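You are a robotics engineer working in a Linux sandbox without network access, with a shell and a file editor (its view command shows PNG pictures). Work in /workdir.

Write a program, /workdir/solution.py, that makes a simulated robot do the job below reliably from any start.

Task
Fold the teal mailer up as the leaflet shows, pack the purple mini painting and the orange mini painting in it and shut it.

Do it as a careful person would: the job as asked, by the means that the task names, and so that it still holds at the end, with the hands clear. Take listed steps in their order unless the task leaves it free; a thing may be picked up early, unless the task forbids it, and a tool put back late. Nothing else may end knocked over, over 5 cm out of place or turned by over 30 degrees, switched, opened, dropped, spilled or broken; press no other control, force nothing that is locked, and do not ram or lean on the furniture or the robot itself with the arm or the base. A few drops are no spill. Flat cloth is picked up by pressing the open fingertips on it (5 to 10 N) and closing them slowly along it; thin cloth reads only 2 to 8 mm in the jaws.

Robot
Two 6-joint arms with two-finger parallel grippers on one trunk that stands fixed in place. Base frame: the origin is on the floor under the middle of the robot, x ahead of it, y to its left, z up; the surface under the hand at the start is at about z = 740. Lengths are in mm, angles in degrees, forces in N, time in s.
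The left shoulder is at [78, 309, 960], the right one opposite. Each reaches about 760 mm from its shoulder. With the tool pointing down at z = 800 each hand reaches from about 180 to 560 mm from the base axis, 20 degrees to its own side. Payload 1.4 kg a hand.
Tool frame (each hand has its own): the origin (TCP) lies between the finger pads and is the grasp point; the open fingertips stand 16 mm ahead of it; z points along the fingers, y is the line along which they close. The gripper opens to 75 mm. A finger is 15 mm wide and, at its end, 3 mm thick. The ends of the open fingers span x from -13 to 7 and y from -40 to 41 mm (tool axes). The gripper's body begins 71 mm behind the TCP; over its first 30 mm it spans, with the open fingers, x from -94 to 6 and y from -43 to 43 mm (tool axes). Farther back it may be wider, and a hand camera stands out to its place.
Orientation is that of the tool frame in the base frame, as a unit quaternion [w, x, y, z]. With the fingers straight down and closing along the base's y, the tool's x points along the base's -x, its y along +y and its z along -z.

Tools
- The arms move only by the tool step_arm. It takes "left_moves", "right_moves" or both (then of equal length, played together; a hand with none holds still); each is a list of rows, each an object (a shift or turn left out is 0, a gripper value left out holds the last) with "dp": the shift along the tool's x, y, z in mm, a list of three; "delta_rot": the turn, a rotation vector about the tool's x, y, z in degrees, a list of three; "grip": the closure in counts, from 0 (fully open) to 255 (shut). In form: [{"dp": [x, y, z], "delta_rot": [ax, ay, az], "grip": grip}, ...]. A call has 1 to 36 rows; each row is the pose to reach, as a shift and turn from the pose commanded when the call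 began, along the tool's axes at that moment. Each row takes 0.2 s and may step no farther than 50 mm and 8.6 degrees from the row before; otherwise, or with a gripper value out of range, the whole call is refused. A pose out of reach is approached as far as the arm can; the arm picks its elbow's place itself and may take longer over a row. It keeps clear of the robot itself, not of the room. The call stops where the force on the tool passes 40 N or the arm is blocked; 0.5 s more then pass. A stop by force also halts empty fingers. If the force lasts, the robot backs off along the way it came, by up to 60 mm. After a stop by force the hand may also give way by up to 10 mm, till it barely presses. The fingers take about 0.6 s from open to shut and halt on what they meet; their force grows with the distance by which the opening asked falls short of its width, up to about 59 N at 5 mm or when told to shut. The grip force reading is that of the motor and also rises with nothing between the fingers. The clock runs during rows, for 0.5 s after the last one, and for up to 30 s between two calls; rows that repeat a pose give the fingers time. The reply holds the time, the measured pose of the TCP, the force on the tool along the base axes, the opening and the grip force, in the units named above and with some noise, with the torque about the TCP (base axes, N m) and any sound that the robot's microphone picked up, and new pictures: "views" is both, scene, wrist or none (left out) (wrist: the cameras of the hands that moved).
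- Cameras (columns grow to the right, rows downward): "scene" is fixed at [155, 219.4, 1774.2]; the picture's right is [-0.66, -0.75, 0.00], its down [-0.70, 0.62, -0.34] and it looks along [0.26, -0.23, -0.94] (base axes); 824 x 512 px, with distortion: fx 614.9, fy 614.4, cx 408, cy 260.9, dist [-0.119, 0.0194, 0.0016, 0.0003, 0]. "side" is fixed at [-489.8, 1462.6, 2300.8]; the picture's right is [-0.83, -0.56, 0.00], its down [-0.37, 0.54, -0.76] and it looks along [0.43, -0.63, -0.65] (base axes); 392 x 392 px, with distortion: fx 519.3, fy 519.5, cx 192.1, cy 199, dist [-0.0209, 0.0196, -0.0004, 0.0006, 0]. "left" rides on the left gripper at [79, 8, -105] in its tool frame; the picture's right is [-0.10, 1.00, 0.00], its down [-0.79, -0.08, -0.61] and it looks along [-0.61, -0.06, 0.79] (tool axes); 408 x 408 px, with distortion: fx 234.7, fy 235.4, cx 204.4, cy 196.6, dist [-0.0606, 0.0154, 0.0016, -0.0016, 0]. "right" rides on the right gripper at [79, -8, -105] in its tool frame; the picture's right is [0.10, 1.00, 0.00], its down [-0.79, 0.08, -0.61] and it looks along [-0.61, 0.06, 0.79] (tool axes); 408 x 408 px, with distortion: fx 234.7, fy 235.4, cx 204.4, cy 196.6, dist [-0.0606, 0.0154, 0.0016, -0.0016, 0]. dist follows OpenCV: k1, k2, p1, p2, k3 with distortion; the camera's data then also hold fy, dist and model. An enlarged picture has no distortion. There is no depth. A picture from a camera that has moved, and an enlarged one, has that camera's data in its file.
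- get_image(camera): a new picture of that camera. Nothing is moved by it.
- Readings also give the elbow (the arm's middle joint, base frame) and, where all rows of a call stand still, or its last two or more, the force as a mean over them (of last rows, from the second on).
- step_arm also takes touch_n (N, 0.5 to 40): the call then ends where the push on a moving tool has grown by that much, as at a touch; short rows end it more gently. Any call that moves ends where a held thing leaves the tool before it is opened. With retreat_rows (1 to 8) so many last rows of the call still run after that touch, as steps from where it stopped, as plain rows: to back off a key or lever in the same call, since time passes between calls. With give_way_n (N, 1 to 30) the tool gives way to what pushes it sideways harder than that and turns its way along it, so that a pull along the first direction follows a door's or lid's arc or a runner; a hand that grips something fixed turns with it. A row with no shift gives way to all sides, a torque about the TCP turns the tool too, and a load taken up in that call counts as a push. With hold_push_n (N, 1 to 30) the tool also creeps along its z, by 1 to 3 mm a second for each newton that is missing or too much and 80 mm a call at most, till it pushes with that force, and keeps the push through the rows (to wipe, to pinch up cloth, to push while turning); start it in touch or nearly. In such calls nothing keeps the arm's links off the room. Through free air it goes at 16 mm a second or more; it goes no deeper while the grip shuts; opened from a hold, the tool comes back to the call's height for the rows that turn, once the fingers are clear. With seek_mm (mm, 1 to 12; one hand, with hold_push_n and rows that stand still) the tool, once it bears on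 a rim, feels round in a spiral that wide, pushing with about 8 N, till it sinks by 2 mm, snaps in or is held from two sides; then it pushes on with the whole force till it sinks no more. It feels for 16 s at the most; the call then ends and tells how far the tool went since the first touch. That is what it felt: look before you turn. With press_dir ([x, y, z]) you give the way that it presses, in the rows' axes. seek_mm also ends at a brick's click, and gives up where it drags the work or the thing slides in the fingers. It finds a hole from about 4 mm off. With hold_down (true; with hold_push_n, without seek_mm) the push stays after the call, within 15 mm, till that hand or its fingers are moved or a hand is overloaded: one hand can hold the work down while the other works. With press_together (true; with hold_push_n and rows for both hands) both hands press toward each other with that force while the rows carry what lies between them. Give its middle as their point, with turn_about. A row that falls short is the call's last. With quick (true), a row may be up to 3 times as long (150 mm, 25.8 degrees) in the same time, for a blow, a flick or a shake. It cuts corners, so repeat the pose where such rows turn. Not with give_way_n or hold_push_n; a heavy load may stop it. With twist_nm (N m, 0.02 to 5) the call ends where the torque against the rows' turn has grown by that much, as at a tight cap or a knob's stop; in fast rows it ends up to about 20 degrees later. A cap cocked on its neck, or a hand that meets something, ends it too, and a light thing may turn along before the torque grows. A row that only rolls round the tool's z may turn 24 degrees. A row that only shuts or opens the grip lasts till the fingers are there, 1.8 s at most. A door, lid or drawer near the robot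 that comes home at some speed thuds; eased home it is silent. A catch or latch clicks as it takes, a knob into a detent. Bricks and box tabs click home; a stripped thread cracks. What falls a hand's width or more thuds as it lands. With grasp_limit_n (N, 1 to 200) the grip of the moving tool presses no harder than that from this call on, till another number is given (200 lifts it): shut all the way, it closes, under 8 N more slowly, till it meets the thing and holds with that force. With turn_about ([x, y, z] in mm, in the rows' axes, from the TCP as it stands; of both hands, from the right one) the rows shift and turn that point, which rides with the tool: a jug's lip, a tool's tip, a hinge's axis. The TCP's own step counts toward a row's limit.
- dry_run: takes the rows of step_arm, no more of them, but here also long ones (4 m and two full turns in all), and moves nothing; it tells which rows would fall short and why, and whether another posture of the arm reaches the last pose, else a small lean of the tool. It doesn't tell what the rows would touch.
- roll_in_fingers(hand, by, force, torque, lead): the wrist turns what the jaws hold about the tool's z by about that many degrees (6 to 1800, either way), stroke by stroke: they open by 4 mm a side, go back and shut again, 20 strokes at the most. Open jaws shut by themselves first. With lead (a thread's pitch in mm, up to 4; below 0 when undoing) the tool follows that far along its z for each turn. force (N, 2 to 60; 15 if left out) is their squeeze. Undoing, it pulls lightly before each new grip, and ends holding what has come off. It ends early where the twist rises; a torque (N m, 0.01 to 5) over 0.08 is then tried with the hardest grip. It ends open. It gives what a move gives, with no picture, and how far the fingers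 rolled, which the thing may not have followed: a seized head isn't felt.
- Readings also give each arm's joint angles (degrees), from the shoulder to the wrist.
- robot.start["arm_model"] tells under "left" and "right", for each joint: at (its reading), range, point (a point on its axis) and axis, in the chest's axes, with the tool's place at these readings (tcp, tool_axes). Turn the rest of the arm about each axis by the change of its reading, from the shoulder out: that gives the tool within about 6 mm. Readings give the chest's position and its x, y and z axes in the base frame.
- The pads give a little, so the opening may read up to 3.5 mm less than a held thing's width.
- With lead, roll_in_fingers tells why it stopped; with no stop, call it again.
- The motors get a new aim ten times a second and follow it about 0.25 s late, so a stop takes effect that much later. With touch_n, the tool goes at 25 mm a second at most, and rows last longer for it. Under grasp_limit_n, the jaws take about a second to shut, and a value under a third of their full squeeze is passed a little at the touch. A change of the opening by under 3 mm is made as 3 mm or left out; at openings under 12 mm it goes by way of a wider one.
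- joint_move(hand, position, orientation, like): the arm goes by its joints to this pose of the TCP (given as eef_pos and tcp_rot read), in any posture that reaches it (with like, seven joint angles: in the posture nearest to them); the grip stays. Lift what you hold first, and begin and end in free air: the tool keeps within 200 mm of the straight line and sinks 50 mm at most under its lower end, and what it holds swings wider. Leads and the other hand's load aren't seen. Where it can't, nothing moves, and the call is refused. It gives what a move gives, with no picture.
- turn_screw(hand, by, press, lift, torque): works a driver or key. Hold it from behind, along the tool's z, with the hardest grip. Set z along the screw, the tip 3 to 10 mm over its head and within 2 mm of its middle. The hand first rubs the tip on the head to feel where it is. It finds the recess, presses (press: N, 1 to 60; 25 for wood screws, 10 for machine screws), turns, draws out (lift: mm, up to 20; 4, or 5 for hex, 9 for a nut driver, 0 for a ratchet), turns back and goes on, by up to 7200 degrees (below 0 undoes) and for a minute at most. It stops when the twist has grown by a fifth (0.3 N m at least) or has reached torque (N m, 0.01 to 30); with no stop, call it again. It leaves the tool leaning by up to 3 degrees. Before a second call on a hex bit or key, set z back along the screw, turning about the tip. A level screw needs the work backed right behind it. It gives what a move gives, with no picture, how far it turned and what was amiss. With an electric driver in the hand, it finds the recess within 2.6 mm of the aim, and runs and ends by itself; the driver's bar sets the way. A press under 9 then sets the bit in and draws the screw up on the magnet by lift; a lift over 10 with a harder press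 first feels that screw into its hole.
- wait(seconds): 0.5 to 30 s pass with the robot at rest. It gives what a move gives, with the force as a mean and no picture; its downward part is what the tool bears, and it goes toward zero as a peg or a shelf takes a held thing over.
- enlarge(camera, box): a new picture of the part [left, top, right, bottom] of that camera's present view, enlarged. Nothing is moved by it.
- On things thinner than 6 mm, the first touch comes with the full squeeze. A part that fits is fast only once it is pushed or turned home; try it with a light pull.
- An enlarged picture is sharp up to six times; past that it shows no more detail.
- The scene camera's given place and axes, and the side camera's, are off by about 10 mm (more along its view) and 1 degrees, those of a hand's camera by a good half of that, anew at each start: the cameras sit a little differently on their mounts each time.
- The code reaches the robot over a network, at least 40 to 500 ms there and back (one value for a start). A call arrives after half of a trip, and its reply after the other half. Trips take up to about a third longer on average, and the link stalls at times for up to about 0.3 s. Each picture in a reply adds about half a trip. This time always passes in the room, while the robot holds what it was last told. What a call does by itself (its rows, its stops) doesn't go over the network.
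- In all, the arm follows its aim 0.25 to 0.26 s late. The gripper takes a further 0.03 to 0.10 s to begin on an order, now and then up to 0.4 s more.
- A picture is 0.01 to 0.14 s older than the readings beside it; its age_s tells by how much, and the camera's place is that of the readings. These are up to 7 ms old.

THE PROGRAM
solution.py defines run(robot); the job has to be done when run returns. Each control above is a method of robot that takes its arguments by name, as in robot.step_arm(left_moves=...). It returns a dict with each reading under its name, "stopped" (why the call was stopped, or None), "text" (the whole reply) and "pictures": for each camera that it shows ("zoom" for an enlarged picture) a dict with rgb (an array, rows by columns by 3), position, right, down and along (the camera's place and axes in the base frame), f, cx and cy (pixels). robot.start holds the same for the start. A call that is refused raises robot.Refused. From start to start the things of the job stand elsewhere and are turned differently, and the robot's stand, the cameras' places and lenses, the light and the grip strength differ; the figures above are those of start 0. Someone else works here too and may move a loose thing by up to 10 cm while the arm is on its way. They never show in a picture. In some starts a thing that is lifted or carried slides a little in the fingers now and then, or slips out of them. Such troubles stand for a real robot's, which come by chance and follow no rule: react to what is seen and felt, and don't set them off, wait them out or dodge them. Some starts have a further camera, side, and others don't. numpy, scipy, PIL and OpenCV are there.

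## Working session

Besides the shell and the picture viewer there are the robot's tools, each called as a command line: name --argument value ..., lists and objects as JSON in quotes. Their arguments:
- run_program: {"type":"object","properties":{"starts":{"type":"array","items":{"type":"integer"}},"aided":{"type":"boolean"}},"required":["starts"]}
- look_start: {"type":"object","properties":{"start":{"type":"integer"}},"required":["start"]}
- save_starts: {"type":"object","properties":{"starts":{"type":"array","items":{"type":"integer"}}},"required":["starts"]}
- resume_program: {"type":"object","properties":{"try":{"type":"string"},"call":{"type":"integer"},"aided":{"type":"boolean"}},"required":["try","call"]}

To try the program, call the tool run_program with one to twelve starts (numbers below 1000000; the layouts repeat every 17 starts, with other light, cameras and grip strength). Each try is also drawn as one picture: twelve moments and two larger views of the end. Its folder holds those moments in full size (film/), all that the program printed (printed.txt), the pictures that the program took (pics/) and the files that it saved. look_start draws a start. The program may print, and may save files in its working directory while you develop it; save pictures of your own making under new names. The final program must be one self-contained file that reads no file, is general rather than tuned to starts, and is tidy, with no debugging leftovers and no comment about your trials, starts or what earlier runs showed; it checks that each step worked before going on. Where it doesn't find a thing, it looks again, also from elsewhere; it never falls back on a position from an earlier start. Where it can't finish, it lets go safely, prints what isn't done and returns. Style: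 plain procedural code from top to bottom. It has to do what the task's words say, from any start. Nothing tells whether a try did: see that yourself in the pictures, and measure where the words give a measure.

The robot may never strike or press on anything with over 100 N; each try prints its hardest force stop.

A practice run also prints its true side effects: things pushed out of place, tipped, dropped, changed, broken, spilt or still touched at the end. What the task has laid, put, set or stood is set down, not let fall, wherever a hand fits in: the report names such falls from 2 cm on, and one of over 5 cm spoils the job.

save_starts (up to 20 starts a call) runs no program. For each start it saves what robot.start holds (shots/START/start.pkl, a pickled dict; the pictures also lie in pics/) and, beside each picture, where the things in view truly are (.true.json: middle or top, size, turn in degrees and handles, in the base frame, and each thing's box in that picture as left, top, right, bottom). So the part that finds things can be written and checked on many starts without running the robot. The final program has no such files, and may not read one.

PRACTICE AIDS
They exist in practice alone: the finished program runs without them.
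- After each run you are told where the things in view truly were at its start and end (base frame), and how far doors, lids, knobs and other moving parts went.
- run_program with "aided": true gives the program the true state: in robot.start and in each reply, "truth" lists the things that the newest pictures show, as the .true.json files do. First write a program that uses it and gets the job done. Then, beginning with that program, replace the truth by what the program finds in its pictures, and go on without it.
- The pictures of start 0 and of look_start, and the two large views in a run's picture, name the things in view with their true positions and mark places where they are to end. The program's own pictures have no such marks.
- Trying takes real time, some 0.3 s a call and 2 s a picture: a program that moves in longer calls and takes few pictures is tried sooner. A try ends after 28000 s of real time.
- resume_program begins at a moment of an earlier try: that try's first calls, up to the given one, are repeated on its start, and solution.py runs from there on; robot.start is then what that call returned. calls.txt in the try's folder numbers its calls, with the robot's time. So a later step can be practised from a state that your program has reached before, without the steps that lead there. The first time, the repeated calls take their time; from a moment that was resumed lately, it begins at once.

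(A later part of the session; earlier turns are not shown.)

```bash
cd /workdir; ls; ls dev dev/src; wc -l dev/src/*; ls tries | tail -5
```

```text
__pycache__
dev
pics
runs
shots
solution.py
start0
tab.py
dev:
b.sh
cal.py
cal11.pkl
cal2.py
cal3.py
cal8.pkl
chk.py
clr.py
d1.py
d2.py
d3.py
d4.py
d5.py
d6.py
dp.py
e1.py
e10.py
e2.py
e3.py
e4.py
e5.py
e6.py
e7.py
e8.py
e9.py
fake.py
fk.py
g1.py
g2.py
hand.py
hook.py
kin.py
lib0.py
log0.pkl
mk.py
mont.py
o1.py
o2.py
o3.py
o4.py
o5.py
o5b.py
o6.py
o7.py
o8.py
o9.py
opt.py
plot.py
pnp.pkl
pnp.py
rect.py
res.py
src
stiff.py
stiff2.py
sub.py
t1.py
t2.py
t_loop.py
top.py
wd.py
x1.py
x2.py
x3.py

dev/src:
10_head.py
20_arm.py
30_model.py
40_vision.py
50_handle.py
60_fold.py
90_main.py
   74 dev/src/10_head.py
  315 dev/src/20_arm.py
   91 dev/src/30_model.py
  328 dev/src/40_vision.py
  161 dev/src/50_handle.py
  416 dev/src/60_fold.py
   30 dev/src/90_main.py
 1415 totalls: cannot access 'tries': No such file or directory
```

```bash
cd /workdir/dev; cat src/10_head.py src/20_arm.py
```

```text
"""Fold the teal mailer, pack the two mini paintings and shut it.

Lengths are in mm, angles in degrees, forces in N. The mailer's frame has its
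origin on the table under the middle of the base panel, X to the right wall,
Y to the lid and Z up.
"""
import itertools
import re

import cv2
import numpy as np
from scipy.optimize import least_squares
from scipy.spatial import cKDTree
from scipy.spatial.distance import cdist
from scipy.spatial.transform import Rotation

S = {}  # what is known about the arms and the things, filled in by run()
SIDE = {"left": 1, "right": -1}
OTHER = {"left": "right", "right": "left"}
TABLE = 740.0


class Trouble(Exception):
    """A step could not be done or did not have its effect."""


# ---------------------------------------------------------------- geometry

def vec(*values):
    return np.array(values, float)


UP = vec(0, 0, 1)


def unit(v):
    return np.asarray(v, float) / np.linalg.norm(v)


def sin(degrees):
    return np.sin(np.radians(degrees))


def cos(degrees):
    return np.cos(np.radians(degrees))


def wrap(degrees):
    return (degrees + 180) % 360 - 180


def rot(vector):
    """Rotation matrix of a rotation vector in degrees."""
    return cv2.Rodrigues(np.radians(np.asarray(vector, float)))[0]


def rotvec(matrix):
    return np.degrees(Rotation.from_matrix(matrix).as_rotvec())


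def tool_axes(z, y):
    """Orientation with the fingers along z that closes as nearly along y as it can."""
    z = unit(z)
    y = unit(y - z * (z @ y))
    return np.column_stack([np.cross(y, z), y, z])


def leaning(toward, degrees):
    """Direction of the fingers when the wrist leans that far toward a level direction."""
    return -UP * cos(degrees) - unit(toward) * sin(degrees)


DOWN = tool_axes(-UP, vec(0, 1, 0))

# ---------------------------------------------------------------- the arms

WRIST_TO_TCP = vec(44.05, 0, 166.25)
FLANGE = vec([0, 0, 1], [0, 1, 0], [-1, 0, 0])
TIP = vec(2, 0, 16)  # end of the shut fingers, in the tool frame
STIFFNESS = np.radians([80, 80, 80, 10, 10, 10])  # N m for each degree of lag
FRICTION = vec(.25, .85, .58, .52, .57, .38)  # lag at which a joint starts to move
FLEX = vec(.04, .04, .04, .4, .4, .4)  # degrees for each N m, unseen by the motors
PLAY = vec(.19, .05, .04, .07, .06, .06)
SHUT, OPEN = 0.0, 75.0
GRIP = 20
FINGER_BALLS = vec((2, 1, 12, 6), (-5, 3, -2, 12), (-5, 5, -20, 13), (-28, 5, -22, 13), (-5, 10, -42, 14),
                   (-32, 10, -42, 15), (-58, 10, -45, 15), (-84, 10, -54, 14))
BODY_BALLS = vec(*[(x, y, -70, 19) for x in (-82, -57, -31, -6) for y in (-29, 0, 29)],
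                 *[(-44, 0, z, 33) for z in (-105, -135, -165)], *[(x, 0, -119, 12) for x in (5, 28, 50)], (85, 0, -118, 26))


def arm_pose(hand, q):
    """TCP, orientation, and the joints' axes and places for six joint angles."""
    swing = rot([0, 0, q[0]])
    base = vec(60, 300 * SIDE[hand], 960)
    upper, fore, link = (swing @ rot([0, a, 0]) for a in np.cumsum(q[1:4]))
    shoulder = base + swing @ vec(20, 0, 0)
    elbow = shoulder + upper @ vec(0, 0, 264)
    pitch = elbow + fore @ vec(245, 0, 60)
    wrist = pitch + link @ vec(74.05, 0, 0)
    yawed = link @ rot([0, 0, q[4]])
    axes = yawed @ rot([q[5], 0, 0]) @ FLANGE
    joints = vec(UP, swing[:, 1], swing[:, 1], swing[:, 1], link[:, 2], yawed[:, 0])
    return wrist + axes @ WRIST_TO_TCP, axes, joints, vec(base, shoulder, elbow, pitch, wrist, wrist)


def arm_joints(hand, tcp, axes):
    """Joint angles for a pose, and how many degrees they stay within their ranges."""
    wrist = tcp - axes @ WRIST_TO_TCP - vec(60, 300 * SIDE[hand], 960)
    swing = np.arctan2(wrist[1], wrist[0])
    m = rot([0, 0, -np.degrees(swing)]) @ axes @ FLANGE.T
    pitch = np.arctan2(-m[2, 0], m[0, 0])
    r = np.hypot(*wrist[:2]) - 20 - 74.05 * np.cos(pitch)
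    z = wrist[2] + 74.05 * np.sin(pitch)
    upper, fore = 264.0, np.hypot(245, 60)
    spare = upper + fore - np.hypot(r, z)
    d = min(np.hypot(r, z), upper + fore - .01)
    shoulder = np.arctan2(r, z) - np.arccos((upper ** 2 + d * d - fore ** 2) / (2 * upper * d))
    elbow = np.pi - np.arccos((upper ** 2 + fore ** 2 - d * d) / (2 * upper * fore)) - np.arctan2(245, 60)
    q = np.degrees([swing, shoulder, elbow, pitch - shoulder - elbow,
                    np.arcsin(np.clip(m[1, 0], -1, 1)), np.arctan2(-m[1, 2], m[1, 1])])
    return q, min(88 - abs(q[3]), 88 - abs(q[4]), 118 - abs(q[5]), 85 - q[2], q[2] + 70, spare - 2)


def weight_torque(hand, q):
    _, axes, joints, at = arm_pose(hand, q)
    masses = [(1.4, (at[1] + at[2]) / 2, 2), (1.0, (at[2] + at[3]) / 2, 3), (.45, (at[3] + at[4]) / 2, 4),
              (.4, at[4] + axes @ vec(0, 0, 25), 5), (.7, at[4] + axes @ vec(2, 0, 85), 6)]
    torque = np.zeros(6)
    for kg, centre, carried_by in masses:
        lever = (centre - at[:carried_by]) / 1000
        torque[:carried_by] += (joints[:carried_by] * np.cross(lever, -9.81 * kg * UP)).sum(1)
    return torque


def lever_arms(hand, q, tip):
    """Joint torques (rows) for unit forces (columns) at a point of the tool."""
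    tcp, axes, joints, at = arm_pose(hand, q)
    return np.cross(joints, tcp + axes @ tip - at) / 1000


def give(hand, q, lead, load):
    """How far the links stand from the motors' readings, apart from the zero offsets."""
    return FLEX * (weight_torque(hand, q) - load) - PLAY * lead / FRICTION


def read_pose(hand):
    reply = S["reply"]
    w, x, y, z = reply[hand + "_tcp_rot"]
    return vec(*reply[hand + "_eef_pos"]), Rotation.from_quat([x, y, z, w]).as_matrix()


def read_joints(hand):
    """The links' angles as well as they are known, without the zero offsets."""
    arm = S[hand]
    q = arm_joints(hand, *read_pose(hand))[0]
    return q + give(hand, q, arm["lead"], lever_arms(hand, q, arm["tip"]) @ arm["push"])


def true_pose(hand):
    return arm_pose(hand, read_joints(hand) + S[hand]["zero"])[:2]


def true_tip(hand):
    tcp, axes = true_pose(hand)
    return tcp + axes @ S[hand]["tip"]


def opening(hand):
    return S["reply"][hand + "_opening"]


def take_over(hand):
    """Start planning afresh from where the arm stands."""
    arm = S[hand]
    arm.update(command=read_pose(hand), lead=np.zeros(6), trim=np.zeros(6), push=np.zeros(3))
    arm["pose"] = true_pose(hand)


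def way(point, axes, width=None, push=(0, 0, 0), tip=TIP):
    """A waypoint: where a point of the tool is to be, and the force that it is to exert."""
    return dict(point=vec(*point), axes=axes, width=width, push=vec(*push), tip=tip)


def raised(waypoint, height):
    """The waypoint higher up, without its push."""
    return dict(waypoint, point=waypoint["point"] + height * UP, push=np.zeros(3))


def beam_gap(hand, q, width):
    """How far the hand and its wrist stay from the beam that carries the arms."""
    tcp, axes, _, joints = arm_pose(hand, q)
    jaw = 22 + width / 2
    parts = vec((85, 0, -118), (-44, 0, -100), (-80, -30, -70), (-80, 30, -70), (0, jaw, -50), (0, -jaw, -50))
    beyond = np.vstack([joints[3:5], tcp + parts @ axes.T])[:, ::2] - (159, 852)
    distance = np.linalg.norm(np.maximum(beyond, 0), axis=1) + np.minimum(beyond.max(1), 0)
    return (distance - (49, 38, 23, 37, 30, 30, 24, 24)).min()


def margin(hand, waypoint):
    """About how many degrees the command for a waypoint stays within what the arm may do."""
    q, spare = arm_joints(hand, waypoint["point"] - waypoint["axes"] @ waypoint["tip"], waypoint["axes"])
    if spare < 0:
        return spare
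    q = q - S[hand]["zero"] + lever_arms(hand, q, waypoint["tip"]) @ waypoint["push"] * (1 / STIFFNESS + FLEX)
    width = OPEN if waypoint["width"] is None else waypoint["width"]
    return min(arm_joints(hand, *arm_pose(hand, q)[:2])[1], beam_gap(hand, q, width) / 3)


def motor_aim(hand, tcp, axes, push, tip):
    """Joint command that gets the tool to a true pose against friction, flex and a load."""
    arm = S[hand]
    q = arm_joints(hand, tcp, axes)[0]
    arm["lead"] = np.clip(arm["lead"] + 6 * (q - arm_joints(hand, *arm["pose"])[0]), -FRICTION, FRICTION)
    arm.update(pose=(tcp, axes), push=push, tip=tip)
    load = lever_arms(hand, q, tip) @ push
    return q - arm["zero"] - give(hand, q, arm["lead"], load) + arm["lead"] + arm["trim"] + load / STIFFNESS


def send(rows, **options):
    """Play lists of (joint command, opening), one for each hand that moves.

    Card that comes away from a finger pad ends a call early; the rest is then played on.
    """
    done, total = 0, len(next(iter(rows.values())))
    for _ in range(total // 30 + 8):
        steps = {}
        for hand, own in rows.items():
            start, start_axes = S[hand]["command"]
            poses = [arm_pose(hand, q)[:2] for q, _ in own[done:done + 33]]
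            steps[hand] = vec(*[np.r_[start_axes.T @ (tcp - start), rotvec(start_axes.T @ axes)] for tcp, axes in poses])
            S[hand]["command"] = poses[-1]
        extra = int(max(max(np.linalg.norm(own[0, :3]) / 48, np.linalg.norm(own[0, 3:]) / 8.4) for own in steps.values()))
        moves = {}
        for hand, own in steps.items():
            eased = [own[0] * (k + 1) / (extra + 1) for k in range(extra)] + list(own)
            moves[hand + "_moves"] = [dict(dp=step[:3].tolist(), delta_rot=step[3:].tolist()) for step in eased]
            for row, (_, width) in zip(moves[hand + "_moves"][extra:], rows[hand][done:]):
                if width is not None:
                    row["grip"] = int(np.clip(round(255 * (1 - width / OPEN)), 0, 255))
        reply = S["reply"] = S["robot"].step_arm(**moves, **options)
        S["clicks"] += "click" in reply["text"]
        if reply["stopped"] and "left the tool" in reply["text"]:
            done = min(total - 1, done + max(0, int(re.search(r"in row (\d+)", reply["text"])[1]) - 1 - extra))
            for hand in rows:
                S[hand]["command"] = read_pose(hand)
        elif reply["stopped"] or "out of reach" in reply["text"]:
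            raise Trouble("a move was cut short: %s" % (reply["stopped"] or "out of reach"))
        else:
            done += 33
            if done >= total:
                return
    raise Trouble("a move was cut short again and again")


def move(paths, step=22, turn=5, dwell=0, **options):
    """Take each hand in paths along straight lines through its waypoints, all in step."""
    for hand, path in paths.items():
        if min(arm_joints(hand, w["point"] - w["axes"] @ w["tip"], w["axes"])[1] for w in path) < 0:
            raise Trouble("the %s arm can't reach a waypoint" % hand)
    rows = {hand: [] for hand in paths}
    for index in range(max(map(len, paths.values()))):
        legs, count = {}, 1
        for hand, path in paths.items():
            goal = path[min(index, len(path) - 1)]
            tcp, axes = S[hand]["pose"]
            point, push = tcp + axes @ goal["tip"], S[hand]["push"]
            shift, twist, more = goal["point"] - point, rotvec(axes.T @ goal["axes"]), goal["push"] - push
            legs[hand] = point, axes, push, shift, twist, more, goal
            count = max(count, np.linalg.norm(shift) / step, np.linalg.norm(twist) / turn, np.linalg.norm(more) / 1.5)
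        for part in np.linspace(0, 1, int(np.ceil(count)) + 1)[1:]:
            for hand, (point, axes, push, shift, twist, more, goal) in legs.items():
                now = axes @ rot(twist * part)
                q = motor_aim(hand, point + shift * part - now @ goal["tip"], now, push + more * part, goal["tip"])
                rows[hand].append((q, goal["width"]))
    send({hand: own + own[-1:] * dwell for hand, own in rows.items()}, **options)


def settle(*hands):
    """Nudge free hands the rest of the way that joint friction kept them from."""
    for _ in range(3):
        rows = {}
        for hand in hands:
            arm = S[hand]
            tcp, axes = arm["pose"]
            if np.linalg.norm(true_tip(hand) - tcp - axes @ arm["tip"]) < .9:
                continue
            error = arm_joints(hand, tcp, axes)[0] - read_joints(hand) - arm["zero"]
            lag = error + arm["lead"] + arm["trim"]
            sign = np.sign(error)
            lead = np.where(abs(error) > .07, sign * np.maximum(sign * lag, .75 * FRICTION), lag - error)
            arm["lead"] = np.clip(lead, -FRICTION, FRICTION)
            arm["trim"] = np.clip(lead - arm["lead"], -FRICTION, FRICTION)
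            rows[hand] = [(motor_aim(hand, tcp, axes, arm["push"], arm["tip"]), None)]
        if not rows:
            return
        send(rows)


def here(hand, shift=(0, 0, 0), width=None, push=(0, 0, 0)):
    """The hand's present waypoint, shifted."""
    tcp, axes = S[hand]["pose"]
    tip = S[hand]["tip"]
    return way(tcp + axes @ tip + shift, axes, width, push, tip)


def eased(hand):
    """A waypoint where the hand has truly got to, with no push."""
    return dict(here(hand), point=true_tip(hand))


def catch_up(points, share=(1, 1, 1), most=25):
    """Aim farther and farther beyond given points, till fingertips that are held back get there."""
    for _ in range(4):
        lags = {hand: (point - true_tip(hand)) * share for hand, point in points.items()}
        if max(map(np.linalg.norm, lags.values())) < 1.5:
            return
        paths = {hand: [here(hand, .8 * lag, push=S[hand]["push"])] for hand, lag in lags.items()}
        if max(np.linalg.norm(paths[hand][0]["point"] - point) for hand, point in points.items()) > most:
            return
        move(paths, step=4)


def swing_path(hand, start, goal):
    """Waypoints from start to goal by way of the joints, so that no joint passes its end, without dipping."""
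    first, last = (arm_joints(hand, w["point"] - w["axes"] @ w["tip"], w["axes"])[0] for w in (start, goal))
    height = (start["point"] + start["axes"] @ (goal["tip"] - start["tip"]))[2]
    path = []
    for part in np.linspace(0, 1, 3 + int(np.abs(last - first).max() / 8))[1:]:
        tcp, axes = arm_pose(hand, first + (last - first) * part)[:2]
        point = tcp + axes @ goal["tip"]
        point[2] = max(point[2], min(TABLE + 200, height + (goal["point"][2] - height) * part))
        path.append(dict(goal, point=point, axes=axes))
    return path


def hand_balls(hand, waypoint, width):
    """Centres and radii of balls that cover a hand and its forearm."""
    tcp = waypoint["point"] - waypoint["axes"] @ waypoint["tip"]
    joints = arm_pose(hand, arm_joints(hand, tcp, waypoint["axes"])[0])[3]
    balls = np.vstack([(FINGER_BALLS + (0, width / 2, 0, 0)) * (1, side, 1, 1) for side in (1, -1)] + [BODY_BALLS])
    links = np.vstack([np.linspace(joints[4], joints[3], 3), np.linspace(joints[3], joints[2], 8)])
    return np.vstack([tcp + balls[:, :3] @ waypoint["axes"].T, links]), np.r_[balls[:, 3], np.full(len(links), 44)]


def route(hand, goal):
    """The shortest of a few ways to a goal that keeps clear of the mailer, the table and the other arm."""
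    card = cKDTree(mailer_points())
    others, sizes = hand_balls(OTHER[hand], here(OTHER[hand]), opening(OTHER[hand]))
    widths = {opening(hand), opening(hand) if goal["width"] is None else goal["width"]}

    def room(waypoint):
        gaps = [5 * margin(hand, waypoint) + 10]
        for centres, radii in (hand_balls(hand, waypoint, width) for width in widths):
            gaps += [(card.query(centres)[0] - radii).min(), (centres[:, 2] - radii).min() - TABLE,
                     (cdist(centres, others) - 1.6 * (sizes + radii[:, None])).min()]
        return min(gaps)

    def detours(end):
        """Straight ways out from one end, with their lengths and what room they lack."""
        needed = min(room(end) - 1, 15)
        shifts = [vec(-back, out * SIDE[hand], up) for up in (0, 40, 90, 140) for out in (0, 70, 140) for back in (0, 60)]
        for shift in shifts + [-distance * end["axes"][:, 2] for distance in (50, 100)]:
            steps = [dict(end, point=end["point"] + shift * part) for part in (.25, .5, .75, 1)]
            yield np.linalg.norm(shift), max(0, needed - min(map(room, steps))), steps[-1]

    start, best = here(hand), (np.inf, [])
    direct = swing_path(hand, start, goal)
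    if min(map(room, direct)) >= min(room(start) - 1, room(goal) - 1, 15):
        return direct
    pairs = itertools.product(detours(start), detours(goal))
    for (_, lack, out), (_, more, back) in sorted(pairs, key=lambda p: p[0][0] + p[1][0] + 50 * (p[0][1] + p[1][1]))[:200]:
        swing = swing_path(hand, out, back)
        lack = max(lack, more, 15 - min(map(room, [out] + swing)))
        best = min(best, (lack, [out] + swing + [goal]), key=lambda option: option[0])
        if lack <= 0:
            break
    return best[1]


def travel(goals):
    """Take hands through free air to their goals."""
    move({hand: route(hand, goal) for hand, goal in goals.items()}, step=36, turn=7, grasp_limit_n=200)


def park(*hands):
    travel({hand: way((290, 260 * SIDE[hand], 960), rot(-25 * SIDE[hand] * UP) @ rot([0, -5, 0]) @ DOWN, OPEN) for hand in hands})
```

```bash
cd /workdir/dev; cat src/30_model.py src/60_fold.py
```

```text
# ---------------------------------------------------------------- the mailer's shape

def mirrored(half):
    """Outline from its right half."""
    return half + [(-x, y) for x, y in half[::-1] if x]


def make_panels():
    """For each panel: its parent, a point of its crease, the way it extends, and its flat outline."""
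    panels = {
        "base": (None, (0, 0), (0, 0), mirrored([(88.2, -56.5), (88.2, 56.5)])),
        "front": ("base", (0, -56.5), (0, -1), mirrored(
            [(0, -108.5), (5.5, -109.9), (9.5, -113.9), (10.9, -119.3), (85.8, -119.3), (85.8, -56.5)])),
        "back": ("base", (0, 56.5), (0, 1), mirrored([(85.8, 56.5), (85.8, 119.4)])),
        "lid": ("back", (0, 119.4), (0, 1), mirrored([(77.8, 119.4), (77.8, 228.6)])),
        "flap": ("lid", (0, 228.6), (0, 1), mirrored(
            [(72.5, 228.6), (72.5, 262), (70.8, 270.6), (66, 278), (58.9, 282.7), (50.2, 284.3)])),
    }
    ear = [(85, 59.8), (133.6, 59.8), (137.6, 63.8), (137.6, 101.4), (112.3, 115.4), (85, 117.2)]
    for hand in SIDE:
        s = -SIDE[hand]
        sided = {
            "front ear": ("front", 85, [(x, -y) for x, y in ear]),
            "back ear": ("back", 85, ear),
            "outer": ("base", 88.2, [(88.2, -57.9), (151.7, -57.9), (151.7, 57.9), (88.2, 57.9)]),
            "top": (hand + " outer", 151.2, [(151.7, -53.7), (158, -53.7), (158, 53.7), (151.7, 53.7)]),
            "inner": (hand + " top", 158, [(158, -53.7), (219.4, -50.8), (219.4, -40), (222.5, -38.3), (222.5, -20.3),
                                           (219.4, -18.5), (219.4, 18.5), (222.5, 20.3), (222.5, 38.3), (219.4, 40),
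                                           (219.4, 50.8), (158, 53.7)]),
            "wing": ("lid", 77.3, [(77.8, 122.1), (85.9, 123.3), (95, 126.9), (104.1, 133.5), (113, 142.1),
                                   (122, 153.7), (130.9, 167.4), (130.9, 202.5), (77.8, 221.2)]),
        }
        for name, (parent, crease, outline) in sided.items():
            panels[hand + " " + name] = (parent, (s * crease, 0), (s, 0), [(s * x, y) for x, y in outline])
    return panels


PANELS = make_panels()
HALF = 1.5  # half the card's thickness


def edge_samples(outline):
    """Points along an outline in the card's middle plane, and their outward normals."""
    corners = vec(*outline)
    following = np.roll(corners, -1, 0)
    sense = np.sign((corners[:, 0] * following[:, 1] - corners[:, 1] * following[:, 0]).sum())
    points, normals = [], []
    for a, b in zip(corners, following):
        length = np.linalg.norm(b - a)
        for along in np.linspace(2, length - 2, int(length / 4)) if length > 6 else []:
            points.append([*(a + (b - a) * along / length), HALF])
            normals.append(sense * vec(b[1] - a[1], a[0] - b[0], 0) / length)
    return vec(*points), vec(*normals)


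EDGES = {name: edge_samples(panel[3]) for name, panel in PANELS.items()}


def panel_frames(place, folds):
    """Rotation and shift that take each panel from the flat blank to where it stands."""
    frames = {}
    for name, (parent, crease, outward, _) in PANELS.items():
        if parent is None:
            frames[name] = rot([0, 0, place[2]]), vec(place[0], place[1], TABLE)
            continue
        turn = rot(np.cross(vec(*outward, 0), UP) * folds.get(name, 0))
        pivot = vec(*crease, HALF)
        axes, shift = frames[parent]
        frames[name] = axes @ turn, shift + axes @ (pivot - turn @ pivot)
    return frames


def mailer_points():
    """Points all over the panels as they are known to stand."""
    clouds = [np.zeros((1, 3))]
    for name, (axes, shift) in panel_frames(S["place"], S["folds"]).items() if S["folds"] else ():
        rim = EDGES[name][0]
        clouds += [(rim + (rim.mean(0) - rim) * part) @ axes.T + shift for part in (0, .25, .5, .75)]
    return np.vstack(clouds)


def at(x, y, z):
    """A point of the mailer's frame in the base frame."""
    return vec(S["place"][0], S["place"][1], TABLE) + along(x, y, z)


def along(x, y, z):
    """A direction of the mailer's frame in the base frame."""
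    return rot([0, 0, S["place"][2]]) @ vec(x, y, z)


# ---------------------------------------------------------------- folding
#
# Every move below is written for the right hand on the mailer's right side;
# for the left hand it is mirrored.

def sided(hand, x, y, z):
    """A direction of the mailer's frame, mirrored for the left hand."""
    return along(-SIDE[hand] * x, y, z)


def pose(hand, point, bearing, lean, roll, width=SHUT, push=(0, 0, 0), tip=TIP):
    """A waypoint whose wrist leans toward a bearing (0 is outward, 90 toward the lid).

    At roll 0 the hand's camera is on the upper side, at -90 on the side of lesser bearings.
    """
    toward = sided(hand, cos(bearing), sin(bearing), 0)
    axes = tool_axes(leaning(toward, lean), np.cross(UP, toward)) @ rot(-SIDE[hand] * roll * UP)
    return way(at(0, 0, 0) + sided(hand, *point), axes, width, sided(hand, *push), tip)


def wait(seconds):
    S["reply"] = S["robot"].wait(seconds=seconds)


def backed(waypoint, distance):
    """The waypoint drawn back along the fingers, without its push."""
    return dict(waypoint, point=waypoint["point"] - distance * waypoint["axes"][:, 2], push=np.zeros(3))


def go_home(*hands):
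    """Go where the hand's camera sees the whole mailer from the side."""
    for hand in hands:
        travel({hand: pose(hand, (185, -45 - max(0, S["place"][0] - 340), 165), -15, 15, 155)})


def pinch_up(hand, crease, edge, outward, angle, sense, hold=6):
    """Start a fold on a flat panel; returns about the angle at which it is left standing.

    One fingertip presses beside the crease while the other closes on the panel's edge;
    the hand then rolls about the crease. sense is 1 if the tool's y is to point outward.
    """
    width = np.linalg.norm(vec(*edge) - vec(*crease)) + 1.5
    line = unit(sided(hand, *(vec(*edge) - vec(*crease)), 0))
    hinge = np.cross(sided(hand, *outward, 0), UP)
    sense *= -SIDE[hand]
    slip = np.zeros(3)

    def grip(turn, jaws, press, share=0.0, height=0.0, out=0.0):
        """The outer fingertip bears a share of the press."""
        tilt = np.interp(turn, (10, 34), (0, 8))
        axes = rot(hinge * turn) @ tool_axes(-UP, sense * line) @ rot([0, -tilt, 0])
        offset = vec(0, sense * share * width, 0)
        point = at(0, 0, 3 + height) + sided(hand, *edge, 0) + (out - width) * line + slip + axes @ offset
        return way(point, axes, jaws, -press * UP, vec(5, -sense * width / 2, 16) + offset)

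    travel({hand: grip(-5, width, 0, 1, 55, 6)})
    locate(hand)
    move({hand: [grip(-5, width, 0, 1, 9, 6)]})
    settle(hand)
    against = grip(-5, width, 2, 1, 2, -2)
    move({hand: [grip(-5, width, 0, 1, 3, 6), grip(-5, width, 2, 1, 2, 6), against]}, step=2.5)
    catch_up({hand: against["point"]}, (1, 1, 0))
    slip += (true_tip(hand) - grip(-5, width, 2, 1)["point"]) * (1, 1, 0)
    move({hand: [grip(-2, width, 3, .6), grip(-2, width, 20, .4)]}, step=3, turn=1)
    move({hand: [grip(-2, width - 12, 20, .4)]}, grasp_limit_n=8)
    move({hand: [grip(-.5, width - 12, 20)]}, turn=.2)
    rep(hand)
    turns = [turn for turn in range(2, angle + 1, 2) if margin(hand, grip(turn, width, 20)) > 0]
    move({hand: [grip(turn, width - 12, 20) for turn in turns]}, turn=2, grasp_limit_n=11)
    caught = opening(hand) > width - 11
    wait(hold if caught else .5)
    DBG('pinch', hand)
    move({hand: [grip(turn, width - 12, 20) for turn in turns[len(turns) // 2:][::-1]]})
    last = turns[len(turns) // 2]
    move({hand: [grip(last, width + 6, 10), grip(last, width + 6, 0, height=3)]}, grasp_limit_n=200)
    move({hand: [backed(here(hand), 45)]}, step=10)
    return .4 * turns[-1] if caught else 0


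def first_fit(hand, options):
    """The first waypoint that the arm reaches with ease, else the one that it reaches best."""
    def ease(waypoint):
        return min(margin(hand, waypoint), margin(hand, raised(waypoint, 30)), 5)

    return max(options, key=ease)


def hold_down(hand, waypoint):
    """Pin the card to the table with the shut fingers."""
    travel({hand: raised(waypoint, 45)})
    move({hand: [raised(waypoint, 8)]})
    settle(hand)
    move({hand: [raised(waypoint, 0), waypoint]}, step=3)


def let_up(hand):
    move({hand: [here(hand, push=-UP), here(hand, 8 * UP)]}, step=4)
    move({hand: [here(hand, 37 * UP)]})


def behind(name, folds, x, y, force):
    """Point just behind a folded panel, given on the flat blank, and a push on the panel there."""
    axes, shift = panel_frames(np.zeros(3), folds)[name]
    return axes @ vec(x, y, HALF - 5) + shift - TABLE * UP, force * axes[:, 2]


def hold_side(hand, ys):
    """Pin a side wall that still lies flat."""
    hold_down(hand, first_fit(hand, [pose(hand, (146, y, 3), 0, 30, -90, push=(0, 0, -19)) for y in ys]))


def spatula(hand, point, bearing, lean, roll, push=(0, 0, 0), width=OPEN):
    """A waypoint for the tip of the lower finger of an open hand."""
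    waypoint = pose(hand, point, bearing, lean, roll, width, push)
    return dict(waypoint, tip=vec(2, -np.sign(waypoint["axes"][2, 1]) * (width / 2 + 1.5), 16))


def back_lifter(angle, force=0.0, x=73):
    point, push = behind("back", {"back": angle}, x, np.interp(angle, (20, 60), (98, 104)), force)
    point[2] = max(point[2], 5)
    bearing, lean, roll = (np.interp(angle, (25, 50, 98), values) for values in ((-10, -10, 0), (66, 72, 72), (-90, -105, -145)))
    return spatula("right", point, bearing, lean, roll, push - (.15 * force, 0, 0))


def lift_back_ear():
    S["folds"]["right back ear"] = pinch_up("right", (85, 82), (137.6, 82), (1, 0), 40, -1)
    go_home("right")
    locate("right", ["right back ear"])
    DBG('ear')


def softness(hand):
    """Matrix of how many mm the tool's tip gives way for each N."""
    arm = S[hand]
    torques = lever_arms(hand, arm_joints(hand, *arm["pose"])[0], arm["tip"])
    return 1000 * np.radians(torques.T @ (torques * (1 / STIFFNESS + FLEX)[:, None]))


def sweep(hand, pusher, angles, most=8):
    """Push a panel round its crease, as hard as it takes for the fingertip to keep to its arc."""
    force, drag = 1.0, np.zeros(3)
    for angle in angles:
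        for _ in range(3):
            waypoint = pusher(angle, 1)
            normal = unit(waypoint["push"])
            drag -= normal * (normal @ drag)
            drag *= min(1, (1 + .6 * force) / (np.linalg.norm(drag) + 1e-6))
            move({hand: [dict(waypoint, push=force * normal + drag)]}, step=6)
            lag = waypoint["point"] - true_tip(hand)
            more = .7 * np.linalg.solve(softness(hand) + np.eye(3), lag)
            force, drag = np.clip(force + more @ normal, 0, most), drag + more
            DBG2(angle, force, hand)
            if lag @ normal < 5 or force == most:
                break


def on_panel(name, folds, x, y, slant, width, push=(0, 0, 0), hand="right"):
    """A waypoint that has a panel between the jaws at a point of the flat blank, the wrist toward a bearing."""
    axes, shift = panel_frames(S["place"], folds)[name]
    back = axes @ vec(-SIDE[hand] * cos(slant), sin(slant), 0)
    return way(axes @ vec(-SIDE[hand] * x, y, HALF) + shift, tool_axes(-back, -SIDE[hand] * axes[:, 2]), width, push)


def start_back_wall():
    """Take the back wall by its ear and bend it off the table."""
    def grip(angle, width, x=100, ear=32, down=0):
        return on_panel("right back ear", {"back": angle, "right back ear": ear}, x, 92, 10, width, -down * UP)

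    entry = spatula("right", (150, 90, 5), 5, 60, -90, width=40)
    travel({"right": raised(entry, 70)})
    move({"right": [entry]})
    settle("right")
    move({"right": [spatula("right", (103, 91, 6), 10, 60, -90, width=40)]}, step=6)
    move({"right": [grip(0, width) for width in (30, 20, 10, 3)]}, step=3)
    move({"right": [grip(0, SHUT)]}, dwell=3, grasp_limit_n=GRIP)
    DBG('grip', 'right')
    move({"right": [grip(angle, SHUT, down=min(3, angle / 8)) for angle in range(5, 56, 5)]}, turn=3)
    wait(6)
    DBG('held', 'right')
    move({"right": [grip(angle, SHUT, down=(angle - 25) / 10) for angle in range(50, 24, -5)]})
    move({"right": [grip(25, 24)]}, dwell=2, grasp_limit_n=200)
    move({"right": [grip(25, 24, x=170)]})
    S["folds"].update({"back": 24, "right back ear": 14})
    DBG('rest')


def stand_back_wall():
    """Lift the back wall by a finger slid under it."""
    go_home("right")
    locate("right", ["back", "right back ear"])
    hold_down("left", pose("left", (22, -10, 3), -35, 20, 150, push=(0, 0, -19)))
    first = max(5, S["folds"]["back"] - 12)
    travel({"right": raised(back_lifter(first, x=160), 70)})
    move({"right": [back_lifter(first, x=160)]})
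    settle("right")
    move({"right": [back_lifter(first)]}, step=6)
    DBG('in', 'right')
    sweep("right", back_lifter, np.linspace(first + 14, 100, 10))
    wait(6)
    DBG('held', 'right', 'left')
    move({"right": [back_lifter(angle) for angle in range(90, 44, -5)]}, step=8)
    move({"right": [here("right", along(90, 0, 10))]})
    let_up("left")
    S["folds"]["back"] = 55
    DBG('rest')


def back_pusher(angle, force=0.0, out=0):
    """Pushes high up, on the lid and its wing, where little force does it."""
    x, radius, bearing, lean = (np.interp(angle, (50, 75, 100, 125, 145), values) for values in (
        (104, 102, 88, 66, 58), (98, 112, 118, 114, 106), (0, 6, 15, 20, 20), (70, 68, 60, 45, 35)))
    point, push = behind("back", {"back": angle}, x + out, 56.5 + radius, force)
    return pose("right", point, bearing, lean, -90, push=push)


def front_pusher(angle, force=0.0, out=0):
    radius, bearing, lean, roll = (np.interp(angle, (8, 24, 36, 55, 85, 143), values) for values in (
        (47, 52, 54, 54, 54, 52), (-5, -20, -36, -42, -52, -55), (68, 62, 56, 56, 54, 42), (-90, -77, -63, -62, -72, -85)))
    point, push = behind("front", {"front": angle}, 70 + out, -56.5 - radius, force)
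    point[2] = max(point[2], 2)
    return spatula("right", point, bearing, lean, roll, push)


def start_front_wall():
    S["folds"]["front"] = pinch_up("right", (72, -56.5), (72, -119.3), (0, -1), 50, 1, hold=10)
    go_home("right")
    locate("right", ["front", "back"])
    DBG('front')


def crease_front_wall():
    hold_down("left", pose("left", (25, 30, 3), 0, 35, -170, push=(0, 0, -17)))
    first = max(0, S["folds"]["front"] - 14)
    travel({"right": raised(front_pusher(first, out=85), 70)})
    move({"right": [raised(front_pusher(first, out=85), 5)]})
    settle("right")
    move({"right": [dict(front_pusher(first, out=out), push=along(-1, 0, -1)) for out in (80, 0)]}, step=5)
    catch_up({"right": front_pusher(first)["point"]}, (1, 1, 0))
    DBG('in', 'right')
    sweep("right", front_pusher, np.linspace(first + 14, 146, 15))
    wait(8)
    DBG('held', 'right', 'left')
    move({"right": [front_pusher(angle) for angle in range(140, 69, -5)]}, step=8)
    move({"right": [here("right", 60 * UP)]})
    let_up("left")
    S["folds"]["front"] = 84
    DBG('rest')


def crease_back_wall():
    """Bend the back wall far over, so that it springs back to upright."""
    go_home("right")
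    locate("right", ["back", "right back ear"])
    hold_side("left", range(-40, 41, 20))
    first = max(30, int(S["folds"]["back"]) - 10)
    travel({"right": raised(back_pusher(first, out=50), 40)})
    move({"right": [back_pusher(first, out=50), back_pusher(first)]}, step=10)
    DBG('in', 'right')
    sweep("right", back_pusher, np.linspace(first + 15, 144, 11), most=2)
    wait(8)
    DBG('held', 'right', 'left')
    move({"right": [back_pusher(angle) for angle in range(140, 74, -5)]}, step=12)
    move({"right": [here("right", along(70, 0, 20))]})
    S["folds"]["back"] = 84
    DBG('rest')


def ear_pusher(hand, end):
    name = "right %s ear" % end
    slants = {"back": ((15, 12, 0, -15, -30, -45), (58,) * 6, (-76,) * 6),
              "front": ((-62, -50, -30, -18, -12, 0), (30, 36, 44, 46, 46, 46), (-82, -70, -60, -60, -58, -42))}[end]

    def pusher(angle, force=0.0):
        folds = {end: S["folds"][end] + 6 * cos(angle), name: angle}
        point, push = behind(name, folds, np.interp(angle, (0, 45), (128, 125)), 84 if end == "back" else -84, force)
        return pose(hand, point, *(np.interp(angle, (0, 45, 75, 100, 125, 155), values) for values in slants), push=push)

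    return pusher


def fold_ear(hand, end):
    """Bend an ear far into the box, so that it springs back to the side's line."""
    name, pusher = "%s %s ear" % (hand, end), ear_pusher(hand, end)
    first = S["folds"].get(name, 0) - 14
    travel({hand: backed(pusher(first), 20)})
    move({hand: [pusher(first)]}, step=10)
    sweep(hand, pusher, np.linspace(first + 24, 158, 9), most=2.5)
    wait(4)
    move({hand: [pusher(angle) for angle in range(150, 69, -10)]}, step=12)
    move({hand: [backed(here(hand), 40)]})
    S["folds"].update({name: 90, end: min(S["folds"][end], 66)})
    DBG('rest')


def side_folds(outer, over, hand="right"):
    """Folds of a side whose inner wall is turned by an angle against its outer wall."""
    top = np.interp(over, (20, 60, 180), (0, 22, 90))
    return {hand + " outer": outer, hand + " top": top, hand + " inner": over - top}


def side_roller(hand):
    """The upper fingertip lifts a side and turns it over; the lower one then backs the outer wall."""
    def pusher(angle, force=0.0):
        outer, over = (np.interp(angle, (0, 20, 42, 68, 94, 120, 146, 166, 271), values) for values in (
            (0, 0, 12, 30, 50, 70, 88, 91, 91), (0, 20, 30, 38, 44, 50, 58, 75, 180)))
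        upper, push = behind("right inner", side_folds(outer, over), 198, 0, force)
        upper[2] = max(upper[2], 2)
        lower = behind("right outer", side_folds(91, 0), np.interp(angle, (146, 181, 211, 271), (136, 131, 124, 112)), 0, 0)[0]
        chord = (lower - (3, 0, 0) - upper)[::2]
        lean = np.interp(angle, (20, 94, 146), (53, 58, 50)) if angle < 146 else -np.degrees(np.arctan2(chord[1], chord[0]))
        width = np.interp(angle, (68, 120), (SHUT, 58)) if angle < 146 else np.linalg.norm(chord) - 3
        tilt = np.interp(angle, (42, 146, 200), (8, 22, 28))
        wrist = sided(hand, sin(lean) * cos(tilt), -sin(tilt), cos(lean) * cos(tilt))
        jaws = sided(hand, cos(lean), 0, -sin(lean))
        tip = vec(2, -SIDE[hand] * (width / 2 + 1.5), 16)
        return way(at(0, 0, 0) + sided(hand, *upper), tool_axes(-wrist, SIDE[hand] * jaws), width, sided(hand, *push), tip)

    return pusher


def front_grip(place, sense, width, angle):
    """A waypoint that has the standing front wall between the jaws, to one side of its notch."""
    axes, shift = panel_frames(place, {"front": angle})["front"]
    return way(axes @ vec(-28 * sense, -98, HALF) + shift, tool_axes(axes[:, 1], sense * axes[:, 2]), width)


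def take_front(hands, places):
    """Grip the front wall with a hand that can follow it to all the places. Returns the hand and its sense."""
    def ease(option):
        return min(margin(option[0], raised(front_grip(place, option[1], 40, 84), z)) for place in places for z in (0, 40))

    hand, sense = max(itertools.product(hands, (1, -1)), key=ease)
    grasp = front_grip(S["place"], sense, 40, np.clip(S["folds"]["front"], 74, 88))
    park(OTHER[hand])
    travel({hand: backed(grasp, 45)})
    move({hand: [grasp]}, step=10)
    move({hand: [dict(grasp, width=SHUT)]}, dwell=2, grasp_limit_n=GRIP)
    return hand, sense


def let_go(hand):
    move({hand: [dict(eased(hand), width=32)]}, dwell=2, grasp_limit_n=200)
    move({hand: [backed(here(hand), 50)]})


def shift_box(goal):
    """Slide the mailer to a place by its standing front wall."""
    for _ in range(4):
        change = np.r_[(goal - S["place"])[:2], wrap(goal[2] - S["place"][2])]
        if (abs(change) < (8, 22, 5)).all():
            return
        places = np.linspace(S["place"], S["place"] + change, 6)
        hand, sense = take_front(SIDE, places)
        move({hand: [dict(front_grip(place, sense, SHUT, 85), push=-UP) for place in places]}, step=8)
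        let_go(hand)
        S["place"], S["folds"]["front"] = places[-1], 82
        go_home(hand)
        locate(hand, ["front", "back"])
        DBG('shifted')
    raise Trouble("the mailer could not be slid into place")


def right_walls():
    """Set the end walls upright again, after folding their ears has leant them outward."""
    _, sense = take_front(["left"], [S["place"]])
    move({"left": [dict(front_grip(S["place"], sense, SHUT, 90), push=-8 * UP)]})
    S["folds"]["front"] = 88
    travel({"right": back_pusher(50, out=50)})
    move({"right": [back_pusher(50), back_pusher(75, .4), back_pusher(98, .8)]}, step=9, dwell=3)
    DBG('held', 'right')
    move({"right": [back_pusher(76), back_pusher(76, out=60)]}, step=12)
    let_go("left")
    S["folds"].update(front=81, back=81)


def front_holder(hand, width, press=0.0, tipped=0.0):
    """A waypoint that holds the front wall out of the other hand's way, the box tipped toward this hand."""
    turn, edge = rot(np.cross(UP, sided(hand, 1, 0, 0)) * tipped), at(0, 0, 0) + sided(hand, 88, 0, 0)
    level = pose(hand, (36, -57, 38), 0, 28, -180, width, (0, 0, -press))
    return dict(level, point=edge + turn @ (level["point"] - edge), axes=turn @ level["axes"])


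def hold_front(hand):
    above = front_holder(hand, 44)
    above["point"] += along(0, -55 * cos(S["folds"]["front"]), 0)
    travel({hand: backed(above, 55)})
    move({hand: [above]}, step=10)
    move({hand: [front_holder(hand, SHUT)]}, dwell=3, grasp_limit_n=GRIP)
    S["folds"]["front"] = 88


def roll_side(hand):
    """Raise a side, roll its inner wall over the ears and squeeze the tabs home."""
    holder, roller = OTHER[hand], side_roller(hand)

    def low(x, z):
        return dict(roller(0), point=at(0, 0, 0) + sided(hand, x, 0, z))

    travel({hand: low(240, 40)})
    hold_front(holder)
    move({hand: [low(238, 6)], holder: [front_holder(holder, SHUT, -.5, 7)]}, step=8, turn=2)
    settle(hand)
    ZOOM(hand); truth('tipped')
    move({hand: [low(203, 5)]}, step=6)
    move({hand: [roller(34, .5)], holder: [front_holder(holder, SHUT, 1)]}, step=5, turn=2)
    move({holder: [front_holder(holder, SHUT, 12)]})
    ZOOM(hand); truth('in')
    for a in np.split(np.linspace(46, 264, 20), 5):
        sweep(hand, roller, a, most=4)
        ZOOM(hand); truth(str(a[-1]))
    move({hand: [dict(roller(271), width=SHUT)]}, dwell=4, grasp_limit_n=GRIP)
    ZOOM(hand); truth('shut')
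    let_go(hand)
    S["folds"].update(side_folds(90, 180, hand))
    let_go(holder)
    DBG('rest')
```

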